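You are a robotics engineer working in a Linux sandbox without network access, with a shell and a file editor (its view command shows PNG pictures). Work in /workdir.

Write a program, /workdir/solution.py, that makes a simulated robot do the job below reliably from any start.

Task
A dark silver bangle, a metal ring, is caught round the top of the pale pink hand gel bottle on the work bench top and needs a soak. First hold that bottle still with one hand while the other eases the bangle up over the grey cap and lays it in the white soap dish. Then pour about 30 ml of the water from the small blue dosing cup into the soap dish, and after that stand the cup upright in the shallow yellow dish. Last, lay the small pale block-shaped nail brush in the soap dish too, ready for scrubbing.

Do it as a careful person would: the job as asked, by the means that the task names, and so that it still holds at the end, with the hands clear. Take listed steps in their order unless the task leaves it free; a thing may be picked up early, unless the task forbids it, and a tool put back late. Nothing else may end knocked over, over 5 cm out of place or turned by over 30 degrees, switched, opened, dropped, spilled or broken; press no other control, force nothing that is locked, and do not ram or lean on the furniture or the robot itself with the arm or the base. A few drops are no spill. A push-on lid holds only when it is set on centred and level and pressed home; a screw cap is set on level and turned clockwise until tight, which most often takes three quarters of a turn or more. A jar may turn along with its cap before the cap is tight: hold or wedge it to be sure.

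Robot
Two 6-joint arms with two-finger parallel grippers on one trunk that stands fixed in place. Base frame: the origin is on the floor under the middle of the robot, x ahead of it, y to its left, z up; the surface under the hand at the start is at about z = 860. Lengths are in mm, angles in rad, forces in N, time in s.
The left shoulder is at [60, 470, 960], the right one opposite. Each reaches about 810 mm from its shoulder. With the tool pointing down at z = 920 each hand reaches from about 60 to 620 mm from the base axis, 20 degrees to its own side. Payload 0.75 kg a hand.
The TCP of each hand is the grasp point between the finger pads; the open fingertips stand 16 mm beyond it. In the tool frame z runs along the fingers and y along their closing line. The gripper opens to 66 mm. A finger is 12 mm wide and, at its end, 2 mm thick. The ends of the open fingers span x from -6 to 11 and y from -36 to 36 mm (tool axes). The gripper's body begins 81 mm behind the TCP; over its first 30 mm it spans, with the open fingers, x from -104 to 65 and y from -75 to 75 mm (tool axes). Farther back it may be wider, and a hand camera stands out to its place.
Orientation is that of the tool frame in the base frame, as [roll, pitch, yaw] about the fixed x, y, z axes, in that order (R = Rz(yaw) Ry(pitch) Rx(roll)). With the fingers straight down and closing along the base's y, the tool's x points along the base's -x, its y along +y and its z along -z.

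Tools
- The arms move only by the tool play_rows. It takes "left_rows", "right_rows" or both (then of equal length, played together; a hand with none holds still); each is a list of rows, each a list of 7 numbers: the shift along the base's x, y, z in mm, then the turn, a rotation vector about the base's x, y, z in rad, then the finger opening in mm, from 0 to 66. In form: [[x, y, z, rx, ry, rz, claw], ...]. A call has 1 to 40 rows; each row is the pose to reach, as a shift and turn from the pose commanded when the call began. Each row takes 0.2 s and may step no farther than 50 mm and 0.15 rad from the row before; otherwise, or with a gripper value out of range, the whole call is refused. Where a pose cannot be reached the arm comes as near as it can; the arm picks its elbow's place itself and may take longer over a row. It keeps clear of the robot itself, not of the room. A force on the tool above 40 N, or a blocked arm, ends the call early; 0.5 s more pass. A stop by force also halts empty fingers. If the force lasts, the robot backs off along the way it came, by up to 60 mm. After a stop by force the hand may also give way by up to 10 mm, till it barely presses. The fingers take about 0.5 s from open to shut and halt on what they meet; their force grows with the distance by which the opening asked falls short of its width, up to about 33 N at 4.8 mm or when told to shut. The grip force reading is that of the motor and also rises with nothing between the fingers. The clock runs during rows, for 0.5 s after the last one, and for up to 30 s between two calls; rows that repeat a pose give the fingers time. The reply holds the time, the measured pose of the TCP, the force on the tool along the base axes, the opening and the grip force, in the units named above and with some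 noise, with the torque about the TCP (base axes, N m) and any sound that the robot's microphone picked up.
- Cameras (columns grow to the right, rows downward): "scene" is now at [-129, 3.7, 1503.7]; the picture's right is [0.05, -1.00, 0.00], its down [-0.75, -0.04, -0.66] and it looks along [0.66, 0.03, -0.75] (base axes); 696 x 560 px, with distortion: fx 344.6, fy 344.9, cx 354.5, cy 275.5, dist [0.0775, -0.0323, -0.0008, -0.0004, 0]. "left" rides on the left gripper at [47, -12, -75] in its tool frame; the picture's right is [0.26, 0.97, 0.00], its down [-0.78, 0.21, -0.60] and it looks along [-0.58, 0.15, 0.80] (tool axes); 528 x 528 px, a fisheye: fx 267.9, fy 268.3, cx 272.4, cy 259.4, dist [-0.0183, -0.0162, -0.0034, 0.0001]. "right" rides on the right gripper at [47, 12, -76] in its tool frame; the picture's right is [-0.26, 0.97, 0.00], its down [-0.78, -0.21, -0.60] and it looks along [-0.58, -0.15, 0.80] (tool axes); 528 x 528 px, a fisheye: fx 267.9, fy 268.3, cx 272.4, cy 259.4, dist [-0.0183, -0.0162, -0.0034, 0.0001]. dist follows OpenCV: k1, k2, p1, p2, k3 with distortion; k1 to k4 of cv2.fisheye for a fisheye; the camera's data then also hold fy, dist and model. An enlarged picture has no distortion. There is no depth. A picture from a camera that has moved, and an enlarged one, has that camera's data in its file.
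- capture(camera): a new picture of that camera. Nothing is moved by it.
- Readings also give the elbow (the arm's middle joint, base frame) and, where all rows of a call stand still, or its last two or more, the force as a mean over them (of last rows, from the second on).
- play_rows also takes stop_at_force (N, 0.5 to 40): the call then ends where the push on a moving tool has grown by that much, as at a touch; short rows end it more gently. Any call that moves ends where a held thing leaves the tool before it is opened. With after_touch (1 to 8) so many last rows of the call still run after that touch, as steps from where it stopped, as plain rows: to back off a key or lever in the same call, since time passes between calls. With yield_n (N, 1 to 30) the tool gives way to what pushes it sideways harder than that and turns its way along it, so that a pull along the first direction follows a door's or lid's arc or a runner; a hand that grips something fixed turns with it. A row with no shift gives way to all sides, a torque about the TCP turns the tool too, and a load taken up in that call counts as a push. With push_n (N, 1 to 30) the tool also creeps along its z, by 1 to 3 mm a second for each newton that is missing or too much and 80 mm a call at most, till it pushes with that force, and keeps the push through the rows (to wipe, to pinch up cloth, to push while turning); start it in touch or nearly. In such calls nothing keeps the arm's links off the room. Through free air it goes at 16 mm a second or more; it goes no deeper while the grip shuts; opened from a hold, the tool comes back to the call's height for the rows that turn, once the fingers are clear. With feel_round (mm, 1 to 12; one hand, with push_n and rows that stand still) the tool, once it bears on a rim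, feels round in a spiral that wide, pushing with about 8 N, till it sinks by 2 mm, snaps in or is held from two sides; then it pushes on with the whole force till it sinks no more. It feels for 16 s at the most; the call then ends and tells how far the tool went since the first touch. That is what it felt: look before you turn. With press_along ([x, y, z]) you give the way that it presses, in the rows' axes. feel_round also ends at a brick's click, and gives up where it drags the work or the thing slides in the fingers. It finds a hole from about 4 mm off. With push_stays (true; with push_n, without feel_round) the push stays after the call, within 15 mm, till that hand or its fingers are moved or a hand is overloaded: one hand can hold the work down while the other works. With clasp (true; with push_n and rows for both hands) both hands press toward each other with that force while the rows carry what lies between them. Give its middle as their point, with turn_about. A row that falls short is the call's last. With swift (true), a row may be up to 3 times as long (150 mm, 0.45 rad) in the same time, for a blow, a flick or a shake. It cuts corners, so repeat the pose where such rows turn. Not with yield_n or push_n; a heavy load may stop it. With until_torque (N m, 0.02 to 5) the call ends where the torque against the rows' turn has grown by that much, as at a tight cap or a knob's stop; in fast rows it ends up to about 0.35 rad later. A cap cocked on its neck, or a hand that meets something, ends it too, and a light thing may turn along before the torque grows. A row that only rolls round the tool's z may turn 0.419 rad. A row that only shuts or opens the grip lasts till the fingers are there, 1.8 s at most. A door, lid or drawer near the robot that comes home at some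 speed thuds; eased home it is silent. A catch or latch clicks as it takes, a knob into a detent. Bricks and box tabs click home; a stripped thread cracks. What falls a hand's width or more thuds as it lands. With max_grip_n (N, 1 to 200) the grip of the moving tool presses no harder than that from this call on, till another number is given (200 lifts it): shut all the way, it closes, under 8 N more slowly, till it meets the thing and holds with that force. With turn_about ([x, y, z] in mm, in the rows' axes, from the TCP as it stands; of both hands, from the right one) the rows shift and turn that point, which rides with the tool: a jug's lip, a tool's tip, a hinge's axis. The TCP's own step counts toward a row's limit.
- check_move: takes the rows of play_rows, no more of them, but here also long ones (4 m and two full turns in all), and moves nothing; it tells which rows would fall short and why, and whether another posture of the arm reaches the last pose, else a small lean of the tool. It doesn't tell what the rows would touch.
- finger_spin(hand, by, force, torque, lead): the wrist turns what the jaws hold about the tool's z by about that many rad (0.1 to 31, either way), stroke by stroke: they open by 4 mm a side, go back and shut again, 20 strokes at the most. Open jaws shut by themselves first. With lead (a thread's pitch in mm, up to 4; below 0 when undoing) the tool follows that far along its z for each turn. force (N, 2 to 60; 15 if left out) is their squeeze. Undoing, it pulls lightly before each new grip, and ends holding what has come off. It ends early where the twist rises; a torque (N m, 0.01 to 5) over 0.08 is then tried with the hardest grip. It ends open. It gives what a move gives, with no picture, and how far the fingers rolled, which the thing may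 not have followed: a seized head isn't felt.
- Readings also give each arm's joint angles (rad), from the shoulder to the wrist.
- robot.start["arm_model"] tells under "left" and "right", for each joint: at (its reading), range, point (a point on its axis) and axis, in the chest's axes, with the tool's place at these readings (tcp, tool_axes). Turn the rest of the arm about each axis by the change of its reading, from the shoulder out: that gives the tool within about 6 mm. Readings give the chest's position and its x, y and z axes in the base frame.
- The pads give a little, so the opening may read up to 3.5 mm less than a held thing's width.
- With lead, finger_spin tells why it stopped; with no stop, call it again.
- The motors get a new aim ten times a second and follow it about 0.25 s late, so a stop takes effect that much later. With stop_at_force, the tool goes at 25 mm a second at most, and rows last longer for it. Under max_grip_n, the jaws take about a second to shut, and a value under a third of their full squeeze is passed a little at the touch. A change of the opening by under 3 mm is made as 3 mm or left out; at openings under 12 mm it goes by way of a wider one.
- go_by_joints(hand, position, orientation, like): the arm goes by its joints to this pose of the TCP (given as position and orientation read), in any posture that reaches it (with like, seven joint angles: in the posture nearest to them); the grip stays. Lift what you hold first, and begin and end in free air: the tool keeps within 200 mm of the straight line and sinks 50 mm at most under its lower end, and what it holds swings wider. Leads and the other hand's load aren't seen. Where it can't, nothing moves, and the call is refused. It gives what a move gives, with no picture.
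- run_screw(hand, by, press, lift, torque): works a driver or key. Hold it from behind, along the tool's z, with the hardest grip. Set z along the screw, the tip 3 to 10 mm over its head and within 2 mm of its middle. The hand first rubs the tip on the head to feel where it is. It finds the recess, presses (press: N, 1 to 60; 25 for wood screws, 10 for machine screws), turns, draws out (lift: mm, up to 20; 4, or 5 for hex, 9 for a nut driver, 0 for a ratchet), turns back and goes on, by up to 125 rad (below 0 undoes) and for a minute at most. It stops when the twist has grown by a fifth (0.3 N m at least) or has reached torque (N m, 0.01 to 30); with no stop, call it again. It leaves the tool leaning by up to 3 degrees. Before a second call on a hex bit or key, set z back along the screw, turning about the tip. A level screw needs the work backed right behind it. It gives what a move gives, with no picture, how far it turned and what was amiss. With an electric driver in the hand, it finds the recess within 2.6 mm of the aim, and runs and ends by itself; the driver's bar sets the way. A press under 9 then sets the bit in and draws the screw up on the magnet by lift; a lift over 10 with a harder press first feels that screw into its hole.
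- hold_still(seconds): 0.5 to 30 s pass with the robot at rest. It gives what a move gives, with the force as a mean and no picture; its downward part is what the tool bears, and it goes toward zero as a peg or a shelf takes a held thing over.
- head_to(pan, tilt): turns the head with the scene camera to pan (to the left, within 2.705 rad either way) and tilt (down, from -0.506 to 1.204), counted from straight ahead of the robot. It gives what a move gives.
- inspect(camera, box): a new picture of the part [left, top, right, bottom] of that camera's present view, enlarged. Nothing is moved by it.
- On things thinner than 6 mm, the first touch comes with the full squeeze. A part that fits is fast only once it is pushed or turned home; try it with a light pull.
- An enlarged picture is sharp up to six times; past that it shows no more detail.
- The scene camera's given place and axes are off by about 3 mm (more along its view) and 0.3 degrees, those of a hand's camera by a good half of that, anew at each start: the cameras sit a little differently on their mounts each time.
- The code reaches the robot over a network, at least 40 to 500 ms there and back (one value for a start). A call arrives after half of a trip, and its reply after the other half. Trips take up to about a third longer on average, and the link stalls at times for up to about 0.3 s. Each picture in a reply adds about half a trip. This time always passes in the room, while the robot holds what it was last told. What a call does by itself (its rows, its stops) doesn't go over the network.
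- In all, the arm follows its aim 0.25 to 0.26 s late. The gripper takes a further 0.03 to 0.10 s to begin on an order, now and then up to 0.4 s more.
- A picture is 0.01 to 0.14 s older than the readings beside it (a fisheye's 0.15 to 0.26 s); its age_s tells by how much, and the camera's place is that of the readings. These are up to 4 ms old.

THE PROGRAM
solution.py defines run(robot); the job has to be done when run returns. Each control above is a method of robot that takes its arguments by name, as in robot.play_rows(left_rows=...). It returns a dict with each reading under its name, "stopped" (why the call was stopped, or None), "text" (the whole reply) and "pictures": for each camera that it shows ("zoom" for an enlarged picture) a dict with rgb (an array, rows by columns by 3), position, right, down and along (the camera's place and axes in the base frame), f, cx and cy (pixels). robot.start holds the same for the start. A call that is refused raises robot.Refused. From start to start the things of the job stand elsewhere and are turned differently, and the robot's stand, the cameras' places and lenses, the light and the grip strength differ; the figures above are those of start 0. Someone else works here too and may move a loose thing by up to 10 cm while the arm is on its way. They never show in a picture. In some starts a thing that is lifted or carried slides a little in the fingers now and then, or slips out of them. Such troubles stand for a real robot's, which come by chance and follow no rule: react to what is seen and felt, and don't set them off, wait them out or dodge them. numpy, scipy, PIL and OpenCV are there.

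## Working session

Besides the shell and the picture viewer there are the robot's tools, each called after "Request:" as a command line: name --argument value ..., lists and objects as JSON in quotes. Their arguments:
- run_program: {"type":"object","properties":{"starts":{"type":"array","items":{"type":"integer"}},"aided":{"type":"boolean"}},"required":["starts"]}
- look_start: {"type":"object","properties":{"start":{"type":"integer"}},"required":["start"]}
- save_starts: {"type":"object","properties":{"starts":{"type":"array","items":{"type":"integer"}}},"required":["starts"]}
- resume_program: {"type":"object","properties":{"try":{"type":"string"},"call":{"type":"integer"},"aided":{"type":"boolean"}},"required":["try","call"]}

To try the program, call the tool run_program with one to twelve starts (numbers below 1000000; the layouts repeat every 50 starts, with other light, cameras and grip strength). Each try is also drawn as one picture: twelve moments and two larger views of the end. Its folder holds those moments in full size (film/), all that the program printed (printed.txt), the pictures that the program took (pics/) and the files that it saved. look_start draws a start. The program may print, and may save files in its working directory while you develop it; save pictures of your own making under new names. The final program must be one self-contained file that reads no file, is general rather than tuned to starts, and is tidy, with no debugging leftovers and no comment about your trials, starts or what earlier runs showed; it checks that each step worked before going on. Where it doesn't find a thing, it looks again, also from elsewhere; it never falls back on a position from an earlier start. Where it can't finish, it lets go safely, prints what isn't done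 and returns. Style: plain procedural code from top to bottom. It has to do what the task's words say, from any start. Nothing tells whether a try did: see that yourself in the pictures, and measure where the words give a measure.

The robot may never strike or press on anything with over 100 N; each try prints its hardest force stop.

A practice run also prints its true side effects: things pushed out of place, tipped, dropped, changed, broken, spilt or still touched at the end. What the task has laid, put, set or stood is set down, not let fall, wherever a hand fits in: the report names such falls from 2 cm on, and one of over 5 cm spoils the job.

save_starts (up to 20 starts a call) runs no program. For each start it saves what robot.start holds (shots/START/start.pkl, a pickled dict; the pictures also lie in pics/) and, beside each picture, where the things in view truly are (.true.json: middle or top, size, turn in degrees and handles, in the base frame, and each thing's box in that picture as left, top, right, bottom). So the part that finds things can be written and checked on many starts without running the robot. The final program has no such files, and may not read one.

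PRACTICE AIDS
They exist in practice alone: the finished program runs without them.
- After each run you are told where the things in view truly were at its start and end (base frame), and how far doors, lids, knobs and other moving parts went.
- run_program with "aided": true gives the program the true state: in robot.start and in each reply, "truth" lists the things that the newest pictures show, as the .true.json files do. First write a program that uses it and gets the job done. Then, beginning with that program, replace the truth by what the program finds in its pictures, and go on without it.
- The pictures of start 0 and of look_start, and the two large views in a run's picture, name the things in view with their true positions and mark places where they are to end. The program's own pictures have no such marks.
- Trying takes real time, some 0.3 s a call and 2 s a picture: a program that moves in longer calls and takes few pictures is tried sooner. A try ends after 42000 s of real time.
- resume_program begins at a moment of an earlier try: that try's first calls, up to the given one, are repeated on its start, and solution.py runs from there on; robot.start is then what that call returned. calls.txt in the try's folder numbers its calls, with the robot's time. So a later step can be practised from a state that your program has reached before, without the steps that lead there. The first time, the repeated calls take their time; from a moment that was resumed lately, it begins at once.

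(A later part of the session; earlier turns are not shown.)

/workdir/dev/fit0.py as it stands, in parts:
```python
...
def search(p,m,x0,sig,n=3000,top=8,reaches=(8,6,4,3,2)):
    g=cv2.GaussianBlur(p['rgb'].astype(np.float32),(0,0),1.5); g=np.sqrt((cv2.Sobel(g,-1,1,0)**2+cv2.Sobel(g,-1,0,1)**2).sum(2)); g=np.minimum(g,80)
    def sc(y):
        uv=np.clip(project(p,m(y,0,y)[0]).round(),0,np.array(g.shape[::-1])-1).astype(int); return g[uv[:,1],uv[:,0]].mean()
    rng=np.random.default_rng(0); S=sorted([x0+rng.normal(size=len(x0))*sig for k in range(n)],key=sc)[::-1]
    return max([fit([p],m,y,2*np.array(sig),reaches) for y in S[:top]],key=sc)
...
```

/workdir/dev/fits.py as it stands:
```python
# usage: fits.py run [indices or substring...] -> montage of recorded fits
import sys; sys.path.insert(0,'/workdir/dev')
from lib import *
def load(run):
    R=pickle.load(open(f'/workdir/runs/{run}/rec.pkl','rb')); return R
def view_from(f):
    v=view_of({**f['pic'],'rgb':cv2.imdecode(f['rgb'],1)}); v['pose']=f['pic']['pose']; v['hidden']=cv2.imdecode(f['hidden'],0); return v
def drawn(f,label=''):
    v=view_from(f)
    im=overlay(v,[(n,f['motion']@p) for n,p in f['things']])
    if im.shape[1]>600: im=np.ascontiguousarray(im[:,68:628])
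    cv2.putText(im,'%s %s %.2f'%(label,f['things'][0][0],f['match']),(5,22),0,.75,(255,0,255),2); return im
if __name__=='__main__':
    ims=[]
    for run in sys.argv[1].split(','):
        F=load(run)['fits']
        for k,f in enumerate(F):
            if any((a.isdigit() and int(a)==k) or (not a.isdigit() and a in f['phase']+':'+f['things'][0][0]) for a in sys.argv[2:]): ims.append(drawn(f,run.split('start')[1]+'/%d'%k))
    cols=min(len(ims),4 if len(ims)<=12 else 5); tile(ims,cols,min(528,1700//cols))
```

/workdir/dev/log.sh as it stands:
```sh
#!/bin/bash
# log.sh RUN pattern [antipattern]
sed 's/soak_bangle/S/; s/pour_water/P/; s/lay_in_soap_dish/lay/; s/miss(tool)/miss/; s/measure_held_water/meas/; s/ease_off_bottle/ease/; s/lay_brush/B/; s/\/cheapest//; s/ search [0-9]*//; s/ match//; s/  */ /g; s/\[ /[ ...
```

View /workdir/view/a.png

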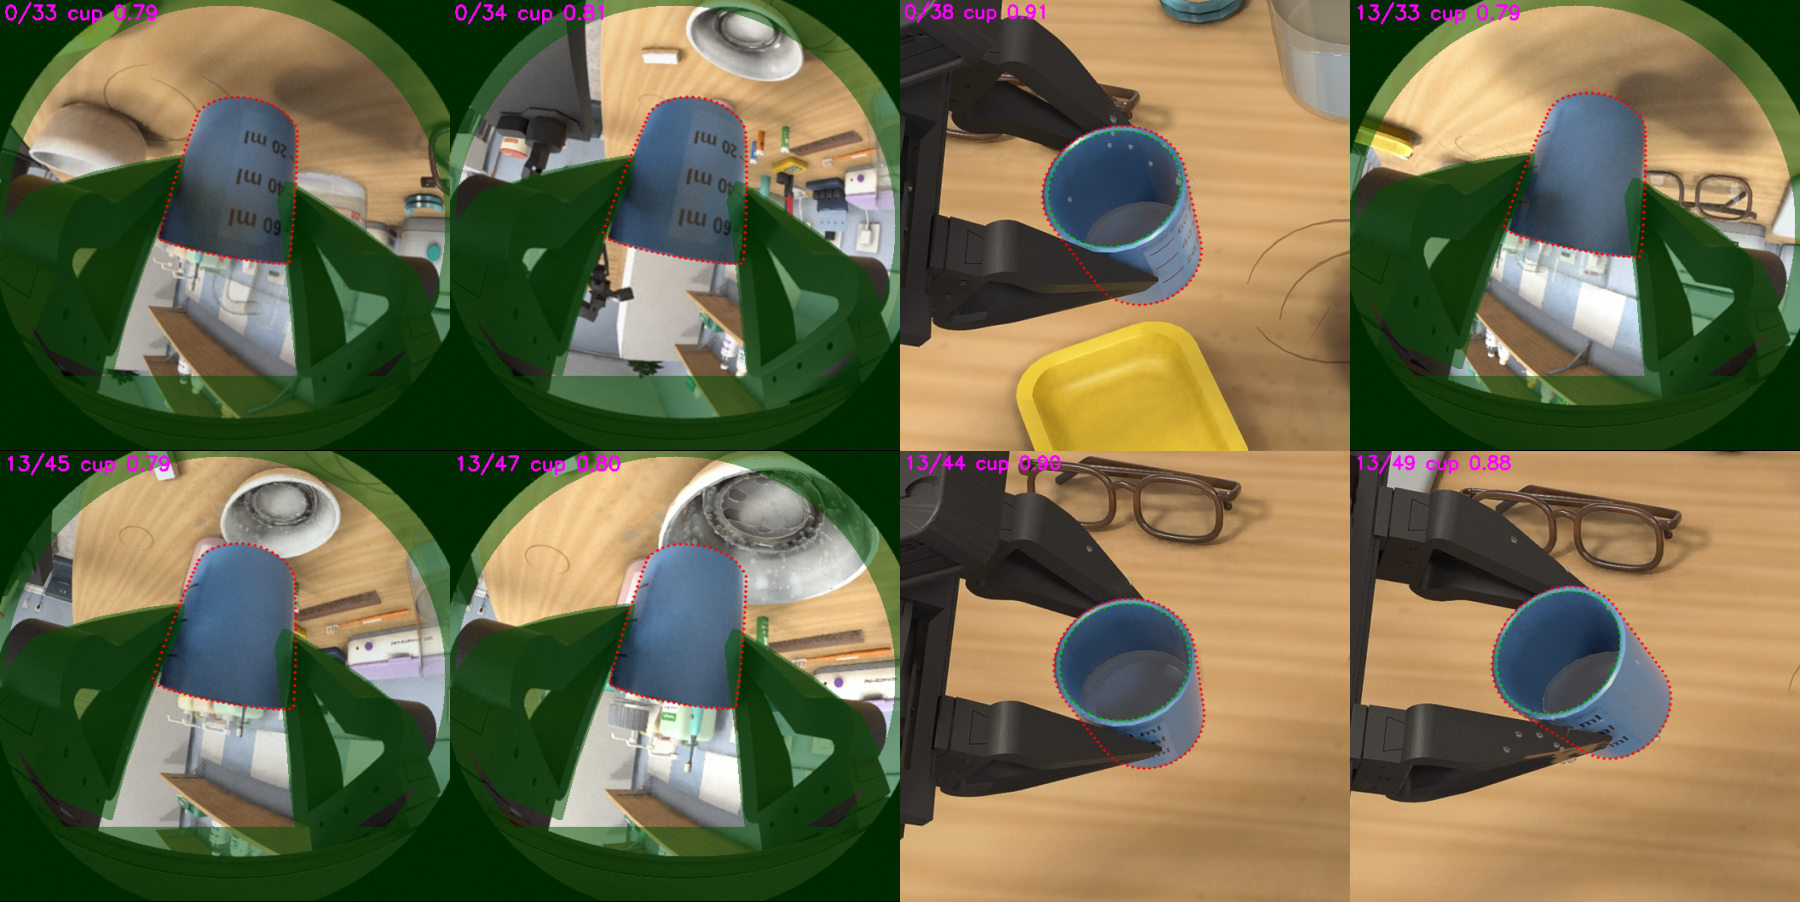

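```bash
cd /workdir && dev/log.sh 010_start1 "stand_cup|TEXT|CLAW|THINGS" "FIT.*survey|plan.*rise|plan.*lookout|THINGS" | tail -24; grep TEXT runs/010_start1/log.txt; python - <<'E'
import sys; sys.path.insert(0,'dev')
from fits import *
for s in (0,1,2,13):
    R=load(f'010_start{s}'); last={}
    for t,c,T in R['truth']:
        for th in T:
            if th['name'] in('soap dish','coin dish','hand gel bottle') and 'centre' in th:
                k=th['name']; v=np.array(th['centre'])
                if k in last and np.linalg.norm(v-last[k])>1.5: print(s,t,c,k,v-last[k],th['tilt'])
                if k not in last or np.linalg.norm(v-last[k])>1.5: last[k]=v
    print(s,{k for t,c,T in R['truth'] for th in T for k in th})
import re
for s in (0,1,2,13):
    big=[]
    for l in open(f'runs/010_start{s}/log.txt'):
        m=re.search(r' F \[(.*)\]',l)
        if m:
            F=np.linalg.norm(np.array(m.group(1).split(),float))
            if F>27: big.append('%s:%s:%.0f'%(l.split()[0],l.split()[3][-18:],F))
    print(s,big)
E
```

```text
 28.6 #18 CLAW S/hold_bottle/grip r 0.0 15 -> 54.2 grip 14.4
 45.5 #27 CLAW S/ease/take/grip l 0.0 25 -> 9.2 grip 22.2
 64.8 #39 CLAW S/lay/release l 18.2 None -> 18.2 grip 0.1
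 67.7 #41 CLAW S/let_go_of_bottle/release r 66.0 None -> 66.1 grip 0.1
105.6 #63 CLAW P/take_cup/take/grip l 0.0 12 -> 48.1 grip 9.6
347.8 #149 plan stand_cup l cost 0.2 az -73 lean 41
350.2 #150 move stand_cup/travel l to [351.6 94. 200. ] miss [1.8 -1. 2.5] 0.5deg w 41.0 F [-7.8 10.5 -3.7]
350.2 #151 FIT 74 stand_cup/look/check_load cup 0.79 d [-1.1 0.5 -4.5] rot [-2.5 -5. -2.4]
350.2 #151 FIT 75 stand_cup/look yellow dish 0.97 d [-2.5 -3.6 3.9] rot [-1.8 1.3 -1.9]
354.5 #152 move stand_cup l to [373.2 38. 63.2] miss [4.5 -0.8 -0.9] 0.5deg w 40.3 F [-9.5 11. 1.4]
354.5 #153 FIT 76 stand_cup/look/check_load cup 0.59 d [-3.4 1.4 -2.6] rot [-0.2 -5.7 -0.5]
354.5 #153 FIT 77 stand_cup/look yellow dish 0.94 d [3.4 4. -1.7] rot [-0.2 0. -0.1]
357.9 #154 move stand_cup l to [371.2 38.4 16.9] miss [-2.4 -1.1 -3.9] 1.0deg w 40.3 F [-5.2 7.5 6.8]
359.3 #155 move stand_cup/settle l to [371.2 38.4 16.9] miss [-3.5 -0.3 -2.6] 0.5deg w 40.3 F [-10. 11.5 7.6]
360.6 #156 move stand_cup/settle l to [371.2 38.4 16.9] miss [-3.5 -0.1 -2.6] 0.4deg w 40.3 F [0. -2. 12.5]
362.0 #157 move stand_cup/settle l to [371.2 38.4 16.9] miss [-3.4 0.1 -2.5] 0.5deg w 40.3 F [3.2 -6.2 19. ]
363.4 #158 move stand_cup/settle l to [371.2 38.4 16.9] miss [-3.1 0.3 -2.4] 0.6deg w 40.3 F [-2.6 -0.9 15.4]
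365.4 #159 TEXT left hand out of reach, approached as far as the arm can: row 1 (row 1: the arm can't take that pose from this posture; short by 0.0 m
365.4 #159 CLAW stand_cup/release l 66.0 None -> 65.3 grip 0.0
367.1 #160 move stand_cup/release l to [363.1 63.6 68.6] miss [17.1 1.6 12.6] 1.4deg w 66.1 F [10.2 -12.1 -5.2]
369.1 #161 move stand_cup/survey/park/rise l to [362.5 71.9 200. ] miss [-1.2 1.8 3.9] 0.3deg w 66.1 F [0.3 -0.9 -8.4]
373.3 #162 move stand_cup/survey/park/travel l to [300. 480. 290.] miss [-1. 0.4 -10.2] 1.0deg w 66.1 F [-7.3 -2.2 -10.7]
390.7 #175 CLAW B/take_brush/take/grip r 0.0 15 -> 23.2 grip 11.8
407.6 #184 CLAW B/lay/release r 32.2 None -> 31.9 grip 0.1
365.4 #159 TEXT left hand out of reach, approached as far as the arm can: row 1 (row 1: the arm can't take that pose from this posture; short by 0.0 mm and 0.07 rad)
0 31.2 18 hand gel bottle [1. 1. 1.] 0
0 157.2 78 coin dish [ 1. -2.  0.] 0
0 {'moves', 'now', 'yaw', 'axis', 'size', 'shut_open', 'pivot', 'handles', 'tilt', 'name', 'centre', 'foot_top_z', 'top'}
1 28.6 18 hand gel bottle [ 3. -2.  1.] 2
1 42.2 24 hand gel bottle [0. 0. 2.] 2
1 67.7 41 hand gel bottle [ 3.  3. -2.] 1
1 359.3 155 coin dish [ 1. -2.  0.] 0
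1 365.4 159 coin dish [-10.  -3.   0.] 0
1 367.1 160 coin dish [-4. 16.  0.] 0
1 407.6 184 soap dish [-3. -2.  2.] 4
1 409.3 185 soap dish [-5. -3. -2.] 0
1 {'moves', 'now', 'lies_open', 'yaw', 'axis', 'corners', 'own_corners', 'size', 'shut_open', 'pivot', 'top_z', 'handles', 'tilt', 'name', 'centre', 'foot_top_z', 'top'}
2 39.2 26 hand gel bottle [2. 0. 1.] 0
2 {'moves', 'now', 'lies_open', 'yaw', 'axis', 'corners', 'own_corners', 'size', 'shut_open', 'pivot', 'top_z', 'handles', 'tilt', 'name', 'centre', 'foot_top_z', 'top'}
13 31.1 18 hand gel bottle [1. 1. 1.] 0
13 40.1 25 hand gel bottle [ 2. -1.  0.] 1
13 58.4 35 soap dish [-1.  2.  0.] 0
13 {'moves', 'now', 'lies_open', 'yaw', 'axis', 'corners', 'own_corners', 'size', 'shut_open', 'top_z', 'handles', 'tilt', 'name', 'centre', 'foot_top_z', 'top'}
0 ['198.1:n_soap_dish/travel:31', '201.5:h/lay_in_soap_dish:32']
1 ['50.6:_in_soap_dish/rise:30']
2 ['36.1:le/ease_off_bottle:29', '37.6:le/ease_off_bottle:31', '284.7:h/lay_in_soap_dish:30', '288.6:n_soap_dish/settle:31', '291.1:_soap_dish/release:33']
13 ['104.0:_water/pour/travel:28', '107.4:pour_water/pour:30', '109.2:_water/pour/settle:34', '116.9:pour_water/pour:36', '144.1:_water/pour/travel:27', '147.6:pour_water/pour:33', '151.0:_water/pour/settle:28', '152.2:_water/pour/settle:28', '198.1:pour_water/pour:28', '317.8:/take_brush/travel:29', '330.4:_in_soap_dish/rise:28', '336.2:h/lay_in_soap_dish:31', '338.5:h/lay_in_soap_dish:33']
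```

View /workdir/runs/010_start1/film.png

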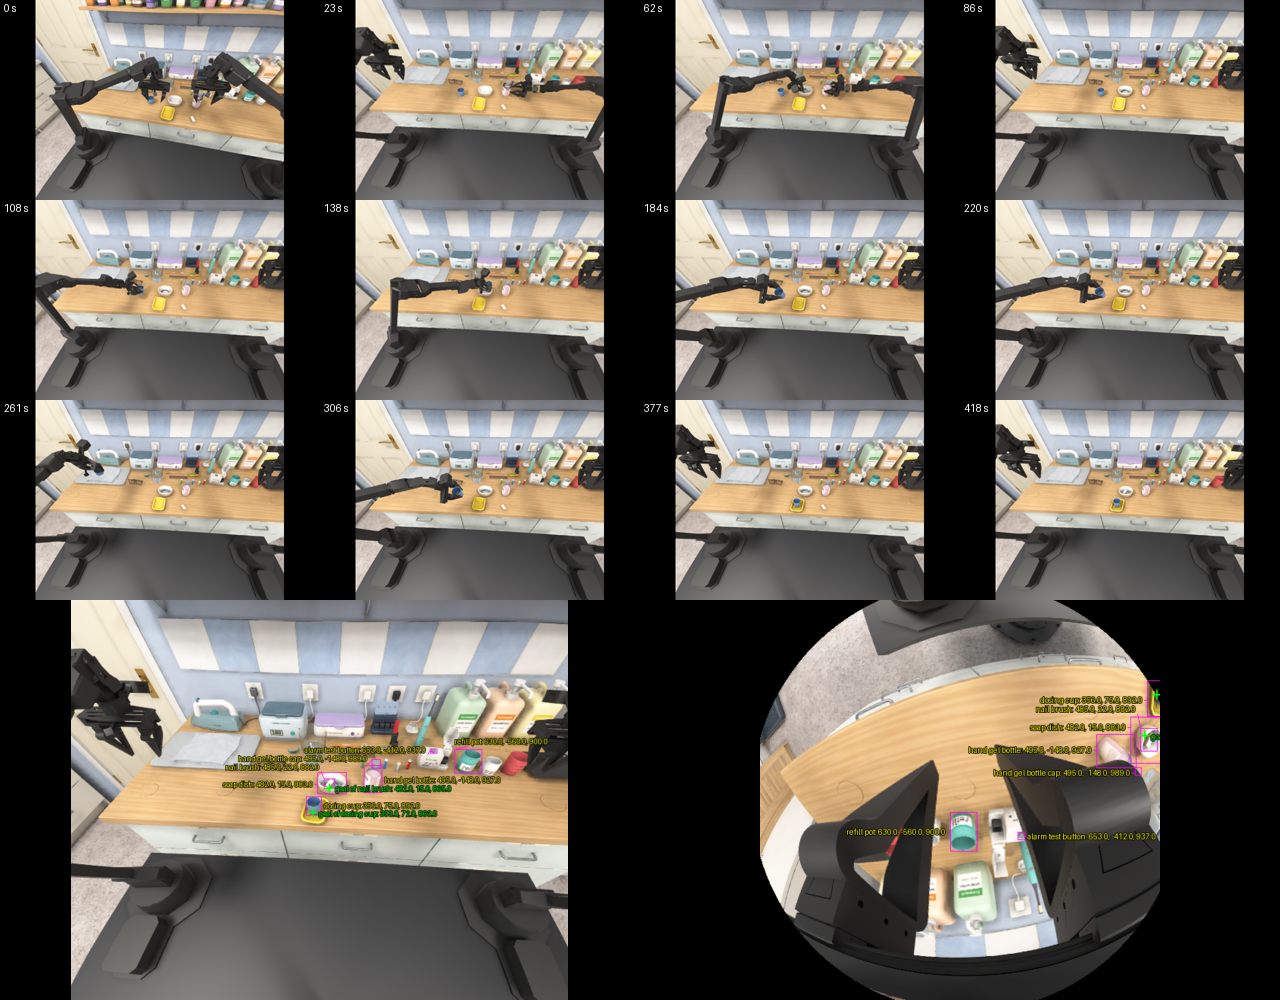

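```bash
cd /workdir && wc -l src/* dev/*
```

```text
   141 src/a_geom.py
   278 src/b_see.py
   111 src/c_arm.py
   164 src/d_plan.py
   257 src/e_look.py
   404 src/f_task.py
    23 dev/band.py
    47 dev/base.py
    13 dev/body.py
     2 dev/build.sh
    14 dev/clut.py
    26 dev/col.py
     7 dev/ctl.py
    14 dev/dish.py
    27 dev/err7.py
    50 dev/explore3.py
    25 dev/explore4.py
    31 dev/explore5.py
    97 dev/fit0.py
    19 dev/fits.py
    36 dev/kin.py
  1070 dev/layouts.pkl
    43 dev/lib.py
     3 dev/log.sh
    17 dev/m1.py
    26 dev/m2.py
    19 dev/m3.py
     8 dev/m4.py
    10 dev/m5.py
    29 dev/m6.py
    86 dev/mock.py
    10 dev/mont.py
    23 dev/noise.py
    12 dev/pol.py
    10 dev/reach.py
     9 dev/summ.py
    17 dev/sysid.py
    14 dev/t1.py
    24 dev/t2.py
    10 dev/t3.py
    27 dev/t4.py
    22 dev/t5.py
    24 dev/t6.py
    12 dev/t7.py
     9 dev/v7.py
    59 dev/z_rec.py
  3379 total
```

```bash
cd /workdir && cat src/a_geom.py src/b_see.py
```

```text
"""Take a bangle off a bottle, lay it in a soap dish, pour water on it and add a nail brush.

Lengths are in mm and angles in rad. A pose is a 4 x 4 matrix in the base frame; the pose of a
thing is that of the middle of its foot, the bangle's that of its centre.
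"""
import itertools
from types import SimpleNamespace

import cv2
import numpy as np
from scipy.spatial import cKDTree
from scipy.spatial.transform import Rotation

BENCH = 860.0
BENCH_AREA = (150, 660, -460, 520)
UP = np.array([0.0, 0.0, 1.0])

BOTTLE_RADIUS, BOTTLE_HEIGHT, CAP_RADIUS = 29.1, 136.0, 15.3
RING_RADIUS, RING_TUBE, RING_SEAT = 29.6, 4.5, 95.5
CUP_HEIGHT, CUP_FLOOR, CUP_WALL = 54.8, 2.8, 2.0
CUP_FOOT_RADIUS, CUP_RIM_RADIUS = 21.4, 25.7
SOAP_AXES, SOAP_WALL, SOAP_HEIGHT, SOAP_FLOOR = (57.5, 45.0), 3.5, 46.5, 5.0
YELLOW_HEIGHT, YELLOW_FLOOR = 20.0, 3.0
BRUSH_HEIGHT = 13.0
IN_DISH = {"bangle": 12.0, "brush": 16.0}
DOSE = 30.0
TIP = np.array([3.7, 0.0, 15.7])
OPEN = 66.0


class Setback(Exception):
    """Something is not as expected; the step may be tried again after a new look."""


# ---------------------------------------------------------------- geometry

def unit(v):
    v = np.asarray(v, float)
    return v / (np.linalg.norm(v, axis=-1, keepdims=True) + 1e-12)


def turned(vector):
    return cv2.Rodrigues(np.array(vector, float))[0]


def turn_of(matrix):
    return Rotation.from_matrix(matrix[:3, :3]).as_rotvec()


def pose_of(place, turn=np.eye(3)):
    pose = np.eye(4)
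    pose[:3, :3], pose[:3, 3] = turn, place
    return pose


def shifted(pose, shift):
    return pose_of(pose[:3, 3] + shift, pose[:3, :3])


def backed(pose, distance):
    return shifted(pose, -distance * pose[:3, 2])


def turned_about(pivot, vector):
    turn = turned(vector)
    return pose_of(pivot - turn @ pivot, turn)


def inverse(pose):
    return np.linalg.inv(pose)


def carried(pose, points):
    return np.asarray(points, float) @ pose[:3, :3].T + pose[:3, 3]


def heading(angle):
    return np.array([np.cos(angle), np.sin(angle), 0.0])


def bearing(vector):
    return np.arctan2(vector[1], vector[0])


def tilt_of(pose):
    return np.arccos(np.clip(pose[2, 2], -1, 1))


def angle_between(a, b):
    return np.arccos(np.clip(unit(a) @ unit(b), -1, 1))


def gap(a, b):
    return np.linalg.norm(a[:3, 3] - b[:3, 3])


def between(a, b, share):
    turn = turned(share * turn_of(b[:3, :3] @ a[:3, :3].T))
    return pose_of(a[:3, 3] + share * (b[:3, 3] - a[:3, 3]), turn @ a[:3, :3])


def step_between(a, b):
    """The shift and the turn, about the base axes, that lead from one pose to another."""
    return np.r_[b[:3, 3] - a[:3, 3], turn_of(b[:3, :3] @ a[:3, :3].T)]


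def stepped(pose, step):
    return pose_of(pose[:3, 3] + step[:3], turned(step[3:]) @ pose[:3, :3])


def tool_turn(azimuth, lean, roll=0.0):
    """Fingers leaning from straight down toward an azimuth; at roll 0 the camera is beneath."""
    return turned(azimuth * UP) @ turned([0, np.pi - lean, 0]) @ turned(roll * UP)


def oval(a, b, z, count=48):
    angle = np.linspace(0, 2 * np.pi, count, endpoint=False)
    return np.stack([a * np.cos(angle), b * np.sin(angle), np.full(count, float(z))], 1)


def circle(radius, z, count=48):
    return oval(radius, radius, z, count)


def rounded_box(length, width, corner, z):
    points = circle(corner, z, 32) @ turned(np.pi / 32 * UP)
    return points + np.sign(points) * [length / 2 - corner, width / 2 - corner, 0]


def cup_radius(z):
    return CUP_FOOT_RADIUS + (CUP_RIM_RADIUS - CUP_FOOT_RADIUS) * z / CUP_HEIGHT


def finger_corners(side, width, back):
    """The corners of a finger's cross-section that far behind its tip, in the tool frame."""
    taper = min(back, 58)
    inner, outer = width / 2 + 0.099 * taper, width / 2 + 2.1 + 0.435 * taper
    return np.array([[x, side * y, TIP[2] - back]
                     for x in (-1.2 - 0.358 * taper, 8.7 + 0.2 * taper) for y in (inner, outer)])


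# ---------------------------------------------------------------- pictures

def view_of(picture):
    """A picture with its camera's pose and, for each pixel, how well it has each colour."""
    view = dict(picture)
    axes = Rotation.from_matrix(np.stack([picture[k] for k in ("right", "down", "along")], 1))
    view["pose"] = pose_of(picture["position"], axes.as_matrix())
    view["smooth"] = cv2.GaussianBlur(picture["rgb"].astype(np.float32), (0, 0), 0.8)
    red, green, blue = cv2.split(np.log(view["smooth"] + 6))
    warm, gold = red - green, green - blue
    wood = (abs(warm - 0.2) < 0.17) & (abs(gold - 0.39) < 0.17) & (green > 4.3)
    if wood.mean() > 0.05:
        warm = warm + np.clip(0.2 - np.median(warm[wood]), -0.1, 0.1)
        gold = gold + np.clip(0.38 - np.median(gold[wood]), -0.1, 0.1)
    light = green - (np.median(green[wood]) if wood.mean() > 0.05 else 5.2)
    lit = ramp(light, -1.0, -0.7)
    pale = ramp(gold, 0.28, 0.16) * ramp(warm + gold, -0.27, -0.15) * lit
    neutral = pale * ramp(warm, 0.17, 0.1)
    view["colour"] = {
        "blue": ramp(warm + gold, -0.08, -0.28) * ramp(light, -1.6, -1.2),
        "yellow": ramp(gold, 0.52, 0.7) * ramp(warm, 0.32, 0.22) * lit,
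        "pale": pale,
        "pink": ramp(gold, 0.17, 0.08) * ramp(warm, 0.07, 0.15) * lit,
        "grey": neutral,
        "white": neutral * ramp(light, -0.35, -0.1),
        "dark": ramp(light, -0.45, -0.85),
    }
    view["blueness"] = blue - red
    view["bare"] = np.float32(np.hypot(warm - 0.2, gold - 0.38) < 0.17)
    view["black"] = (light < -0.85) & (warm + gold > -0.2)
    view["hidden"] = np.zeros(wood.shape, np.uint8)
    return view


def ramp(values, zero, one):
    return np.clip((values - zero) / (one - zero), 0, 1).astype(np.float32)


def project(view, points):
    x, y, z = ((np.atleast_2d(points) - view["pose"][:3, 3]) @ view["pose"][:3, :3]).T
    k = view.get("dist")
    if view.get("model") == "fisheye":
        radius = np.hypot(x, y) + 1e-9
        angle = np.minimum(np.arctan2(radius, z), 1.45)
        scale = angle * np.polyval([k[3], k[2], k[1], k[0], 1], angle ** 2) / radius
        x, y = x * scale, y * scale
    else:
        x, y = x / np.maximum(z, 1), y / np.maximum(z, 1)
        if k is not None:
            r2 = np.minimum(x * x + y * y, 2.5)
            scale = np.polyval([k[4], k[1], k[0], 1], r2)
            x, y = (x * scale + 2 * k[2] * x * y + k[3] * (r2 + 2 * x * x),
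                    y * scale + 2 * k[3] * x * y + k[2] * (r2 + 2 * y * y))
    return np.stack([view["f"] * x + view["cx"], view.get("fy", view["f"]) * y + view["cy"]], 1)


def sampled(image, pixels, outside=0):
    pixels = np.clip(pixels, -9999, 9999).astype(np.float32)
    return cv2.remap(image, pixels[..., 0], pixels[..., 1], cv2.INTER_LINEAR,
                     borderValue=(outside,) * 3)


def hide(view, points):
    """Leave out the part of a view that a convex solid covers."""
    pixels = np.clip(project(view, points), -9999, 9999).astype(np.int32)
    cv2.fillConvexPoly(view["hidden"], cv2.convexHull(pixels), 1)


# ---------------------------------------------------------------- finding things by colour

def patch(points, hole=None):
    """A flat convex patch, with or without a hole, as height and polygons."""
    return points[0, 2], [points[:, :2]] + ([] if hole is None else [hole[:, :2]])


PATCHES = {
    "bottle": [("grey", 0.3, patch(circle(12, BOTTLE_HEIGHT))),
               ("grey", -0.2, patch(circle(29, BOTTLE_HEIGHT), circle(22, 0))),
               ("pale", 0.4, patch(circle(24, 40))),
               ("pale", -0.3, patch(circle(56, 30), circle(46, 0))),
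               ("pink", 0.4, patch(circle(27, 25))),
               ("pink", 0.3, patch(circle(20, 70)))],
    "cup": [("blue", 0.6, patch(circle(25, CUP_HEIGHT), circle(17, 0))),
            ("blue", 0.5, patch(circle(19, 20))),
            ("blue", -1.0, patch(circle(56, 30), circle(44, 0)))],
    "soap dish": [("white", 1.0, patch(oval(55, 43, SOAP_HEIGHT), oval(36, 26, 0))),
                  ("white", -1.0, patch(oval(70, 58, SOAP_HEIGHT), oval(60, 48, 0)))],
    "yellow dish": [("yellow", 1.0, patch(rounded_box(118, 88, 26, YELLOW_HEIGHT),
                                          rounded_box(90, 60, 15, 0))),
                    ("yellow", -1.0, patch(rounded_box(144, 114, 36, YELLOW_HEIGHT),
                                           rounded_box(124, 94, 28, 0)))],
    "brush": [("white", 1.0, patch(rounded_box(42, 16, 1, BRUSH_HEIGHT))),
              ("pale", -1.5, patch(rounded_box(66, 40, 8, BRUSH_HEIGHT),
                                   rounded_box(52, 26, 3, 0)))],
    "bangle": [("dark", 1.3, patch(circle(33, 0), circle(27, 0))),
               ("dark", -0.6, patch(circle(22, 0), circle(14, 0))),
               ("dark", -0.9, patch(circle(46, 0), circle(39, 0)))],
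}
OBLONG = ("soap dish", "yellow dish", "brush")
SURE = {"bottle": 0.45, "bangle": 0.45, "cup": 0.5, "soap dish": 0.5, "yellow dish": 0.45,
        "brush": 0.6}


def candidates(view, name, area, level=BENCH, cell=2.0):
    """The places in an area that look most like the thing, as (likeness, pose), best first."""
    margin = 76
    xs = np.arange(area[0] - margin, area[1] + margin, cell)
    ys = np.arange(area[2] - margin, area[3] + margin, cell)
    grid = np.stack([*np.meshgrid(xs, ys), np.full((len(ys), len(xs)), level)], -1)
    layers = [sampled(view["colour"][colour],
                      project(view, grid.reshape(-1, 3) + z * UP).reshape(len(ys), len(xs), 2))
              for colour, _, (z, _) in PATCHES[name]]
    yaws = np.radians(np.arange(0, 180, 10) if name in OBLONG else [0])
    half = int(margin / cell)
    scores = np.zeros((len(yaws), len(ys), len(xs)), np.float32)
    for score, yaw in zip(scores, yaws):
        for layer, (_, weight, (_, polygons)) in zip(layers, PATCHES[name]):
            kernel = np.zeros((2 * half + 1, 2 * half + 1), np.float32)
            corners = [(p @ turned(yaw * UP)[:2, :2].T / cell + half) * 16 for p in polygons]
            cv2.fillPoly(kernel, [c.astype(np.int32) for c in corners], 1.0, shift=4)
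            score += weight * cv2.filter2D(layer, -1, kernel / kernel.sum())
    best = np.pad(scores.max(0)[half:-half, half:-half], half, constant_values=-1)
    found = []
    for _ in range(3):
        row, column = np.unravel_index(best.argmax(), best.shape)
        yaw = yaws[scores[:, row, column].argmax()]
        found.append((float(best[row, column]), pose_of(grid[row, column], turned(yaw * UP))))
        cv2.circle(best, (int(column), int(row)), int(30 / cell), -1, -1)
    return found


# ---------------------------------------------------------------- outlines
# An outline is a list of (points, tangents, colour). The colour, where one is named, lies on
# the side to the right of the tangent as the picture shows it.

def hull_outline(points, eye, colour, count=60):
    axis = unit(points.mean(0) - eye)
    across = unit(np.cross(axis, [0.31, 0.53, 0.79]))
    flat = (points - eye) @ np.stack([across, np.cross(axis, across)], 1)
    flat *= 1000 / np.maximum((points - eye) @ axis, 1)[:, None]
    order = cv2.convexHull(flat.astype(np.float32), returnPoints=False).ravel()
    order = np.r_[order, order[0]]
    run = np.r_[0, np.cumsum(np.linalg.norm(np.diff(flat[order], axis=0), axis=1))]
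    at = (np.arange(count) + 0.5) / count * run[-1]
    edge = np.searchsorted(run, at) - 1
    start, end = points[order[edge]], points[order[edge + 1]]
    share = (at - run[edge]) / (run[edge + 1] - run[edge])
    return start + share[:, None] * (end - start), unit(end - start), colour


def line_outline(start, end, colour, count):
    share = np.linspace(0.1, 0.9, count)[:, None]
    return start + share * (end - start), np.tile(unit(end - start), (count, 1)), colour


def part(curve, keep):
    return curve[0][keep], curve[1][keep], curve[2]


def ring_outline(eye):
    centres = circle(RING_RADIUS, 0, 56)
    along = unit(np.cross(UP, centres))
    toward = eye - centres
    toward -= along * np.sum(toward * along, 1, keepdims=True)
    sine = np.minimum(RING_TUBE / np.linalg.norm(toward, axis=1, keepdims=True), 0.9)
    aside = np.cross(along, unit(toward)) * np.sqrt(1 - sine ** 2)
    return [(centres + RING_TUBE * (unit(toward) * sine + side * aside), -side * along, "dark")
            for side in (1, -1)]


def outline(name, eye):
    """The edges that a thing shows to an eye, in the thing's own frame."""
    if name == "bangle":
        return ring_outline(eye)
    if name == "bottle":
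        cap = np.vstack([circle(CAP_RADIUS, 120.5), circle(CAP_RADIUS, BOTTLE_HEIGHT - 0.3)])
        body = hull_outline(np.vstack([circle(27, 0.3), circle(BOTTLE_RADIUS, 2.5),
                                       circle(BOTTLE_RADIUS, 80)]), eye, None, 130)
        return [hull_outline(cap, eye, None, 50), part(body, body[0][:, 2] < 79)]
    if name == "cup":
        rim = circle(CUP_RIM_RADIUS, CUP_HEIGHT)
        solid = np.vstack([rim, circle(cup_radius(3), 3), circle(CUP_FOOT_RADIUS - 2, 0.3)])
        curves = [hull_outline(solid, eye, "blue", 90)]
        if eye[2] > CUP_HEIGHT + 10:
            curves.append(hull_outline(circle(CUP_RIM_RADIUS - CUP_WALL, CUP_HEIGHT), eye, None))
        return curves
    if name == "soap dish":
        outer = hull_outline(oval(*SOAP_AXES, SOAP_HEIGHT), eye, "grey", 100)
        inner = hull_outline(oval(*np.subtract(SOAP_AXES, SOAP_WALL), SOAP_HEIGHT), eye, None, 80)
        outward = [np.sum(unit(np.cross(c[1], -UP))[:, :2] * unit(eye - c[0])[:, :2], 1)
                   for c in (outer, inner)]
        return [part(outer, outward[0] < 0.12), part(inner, outward[1] > 0.12)]
    if name == "yellow dish":
        solid = np.vstack([rounded_box(119.5, 89.5, 26, z) for z in (17.5, YELLOW_HEIGHT)])
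        return [hull_outline(solid, eye, "yellow", 100)]
    if name == "brush":
        solid = np.vstack([rounded_box(44, 18, 0.3, z) for z in (10.5, BRUSH_HEIGHT)])
        return [hull_outline(solid, eye, "grey", 70)]
    curves = []
    for side in (-1, 1):
        tip, middle, root = (finger_corners(side, OPEN, back) for back in (0, 25, 45))
        for start, end, count in ((root[0], tip[0], 20), (tip[0], tip[2], 10),
                                  (tip[3], middle[3], 14)):
            curves.append(line_outline(*(start, end)[::side], "dark", count))
    return curves


# ---------------------------------------------------------------- aligning outlines with edges

def edges_near(view, points, tangents, colour, reach, by_colour):
    """For outline points: the distance in mm to the edge beside each, the change of that
    distance with a shift of the point, the edge's strength and whether the point is in sight."""
    pixels = project(view, points)
    along = unit(project(view, points + 0.1 * tangents) - pixels)
    normal = np.stack([along[:, 1], -along[:, 0]], 1)
    slope = np.stack([np.sum((project(view, points + step) - pixels) * normal, 1)
                      for step in 0.1 * np.eye(3)], 1) / 0.1
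    scale = np.linalg.norm(slope, axis=1) + 1e-9
    reach = float(np.clip(reach * np.median(scale), 1.5, 60))
    offsets = np.arange(-np.ceil(reach) - 3, np.ceil(reach) + 3.1, 0.5)
    lines = pixels[:, None] + normal[:, None] * offsets[None, :, None]
    shade = sum(sampled(view["smooth"], lines + k * along[:, None]) for k in (-2, 0, 2)) / 3
    strength = np.zeros(lines.shape[:2])
    strength[:, 1:-1] = np.linalg.norm(shade[:, 2:] - shade[:, :-2], axis=2)
    strength = strength / (strength + 6)
    if colour:
        share = sampled(view["colour"][colour], lines)
        fall = np.zeros_like(strength)
        fall[:, 5:-5] = np.clip(share[:, :-10] - share[:, 10:], 0, 1)
        strength *= cv2.blur(fall, (3, 1)) if by_colour else 0.5 + 0.5 * (fall.max(1)[:, None])
    rows = np.arange(len(points))
    peak = (strength[:, 1:-1] >= strength[:, :-2]) & (strength[:, 1:-1] >= strength[:, 2:])
    nearness = np.exp(-0.5 * (offsets / reach) ** 2) * (abs(offsets) <= reach)
    merit = strength[:, 1:-1] * peak * nearness[1:-1]
    best = merit.argmax(1) + 1
    before, top, after = (strength[rows, best + k] for k in (-1, 0, 1))
    offset = offsets[best] + 0.25 * np.clip((after - before) / (2 * top - before - after + 1e-9),
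                                            -1, 1)
    beside = lines[:, abs(offsets) <= 3]
    blocked = view["hidden"] if colour == "dark" else view["hidden"] | view["black"]
    in_sight = sampled(blocked, beside, 1).max(1) == 0
    weight = top * (merit.max(1) > 0) * in_sight
    return offset / scale, slope / scale[:, None], weight, in_sight, 1 / scale


def align(views, things, pivot, spread, reach):
    """The rigid motion that lays the outlines of things, given as (name, pose), on the edges
    in the views. spread tells how far it is likely to shift along and turn about the base axes
    at the pivot. Also returns the share of the outline in sight that is matched."""
    spread = np.maximum(spread, 1e-5)
    state, motion = np.zeros(6), np.eye(4)
    steps = 9
    for step, radius in enumerate(np.geomspace(reach, 0.7, steps)):
        found = []
        for view, (name, pose) in itertools.product(views, things):
            pose = motion @ pose
            for points, tangents, colour in outline(name, carried(inverse(pose),
                                                                  view["pose"][:3, 3])):
                if len(points):
                    points = carried(pose, points)
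                    found.append((points, *edges_near(view, points, tangents @ pose[:3, :3].T,
                                                      colour, radius, radius > 1.2)))
        points, miss, slope, weight, in_sight, pixel = map(np.concatenate, zip(*found))
        jacobian = np.hstack([slope, np.cross(points - pivot - state[:3], slope)])
        noise = np.maximum(0.25 * radius, np.maximum(0.25, 0.5 * pixel))
        change = np.zeros(6)
        for _ in range(4):
            left = (miss - jacobian @ change) / noise
            trust = weight ** 2 / (1 + left ** 2) / noise ** 2 * (radius > 1.2 and 2 or 0.5)
            change = np.linalg.solve((jacobian.T * trust) @ jacobian + np.diag(spread ** -2.0),
                                     jacobian.T @ (trust * miss) - state / spread ** 2)
        state += change
        motion = shifted(turned_about(pivot, state[3:]), state[:3])
    left = (miss - jacobian @ change) / np.maximum(0.6, pixel)
    matched = ramp(weight, 0.15, 0.55) * np.exp(-left ** 2)
    return motion, matched.sum() / max(in_sight.sum(), 0.4 * len(points))
```

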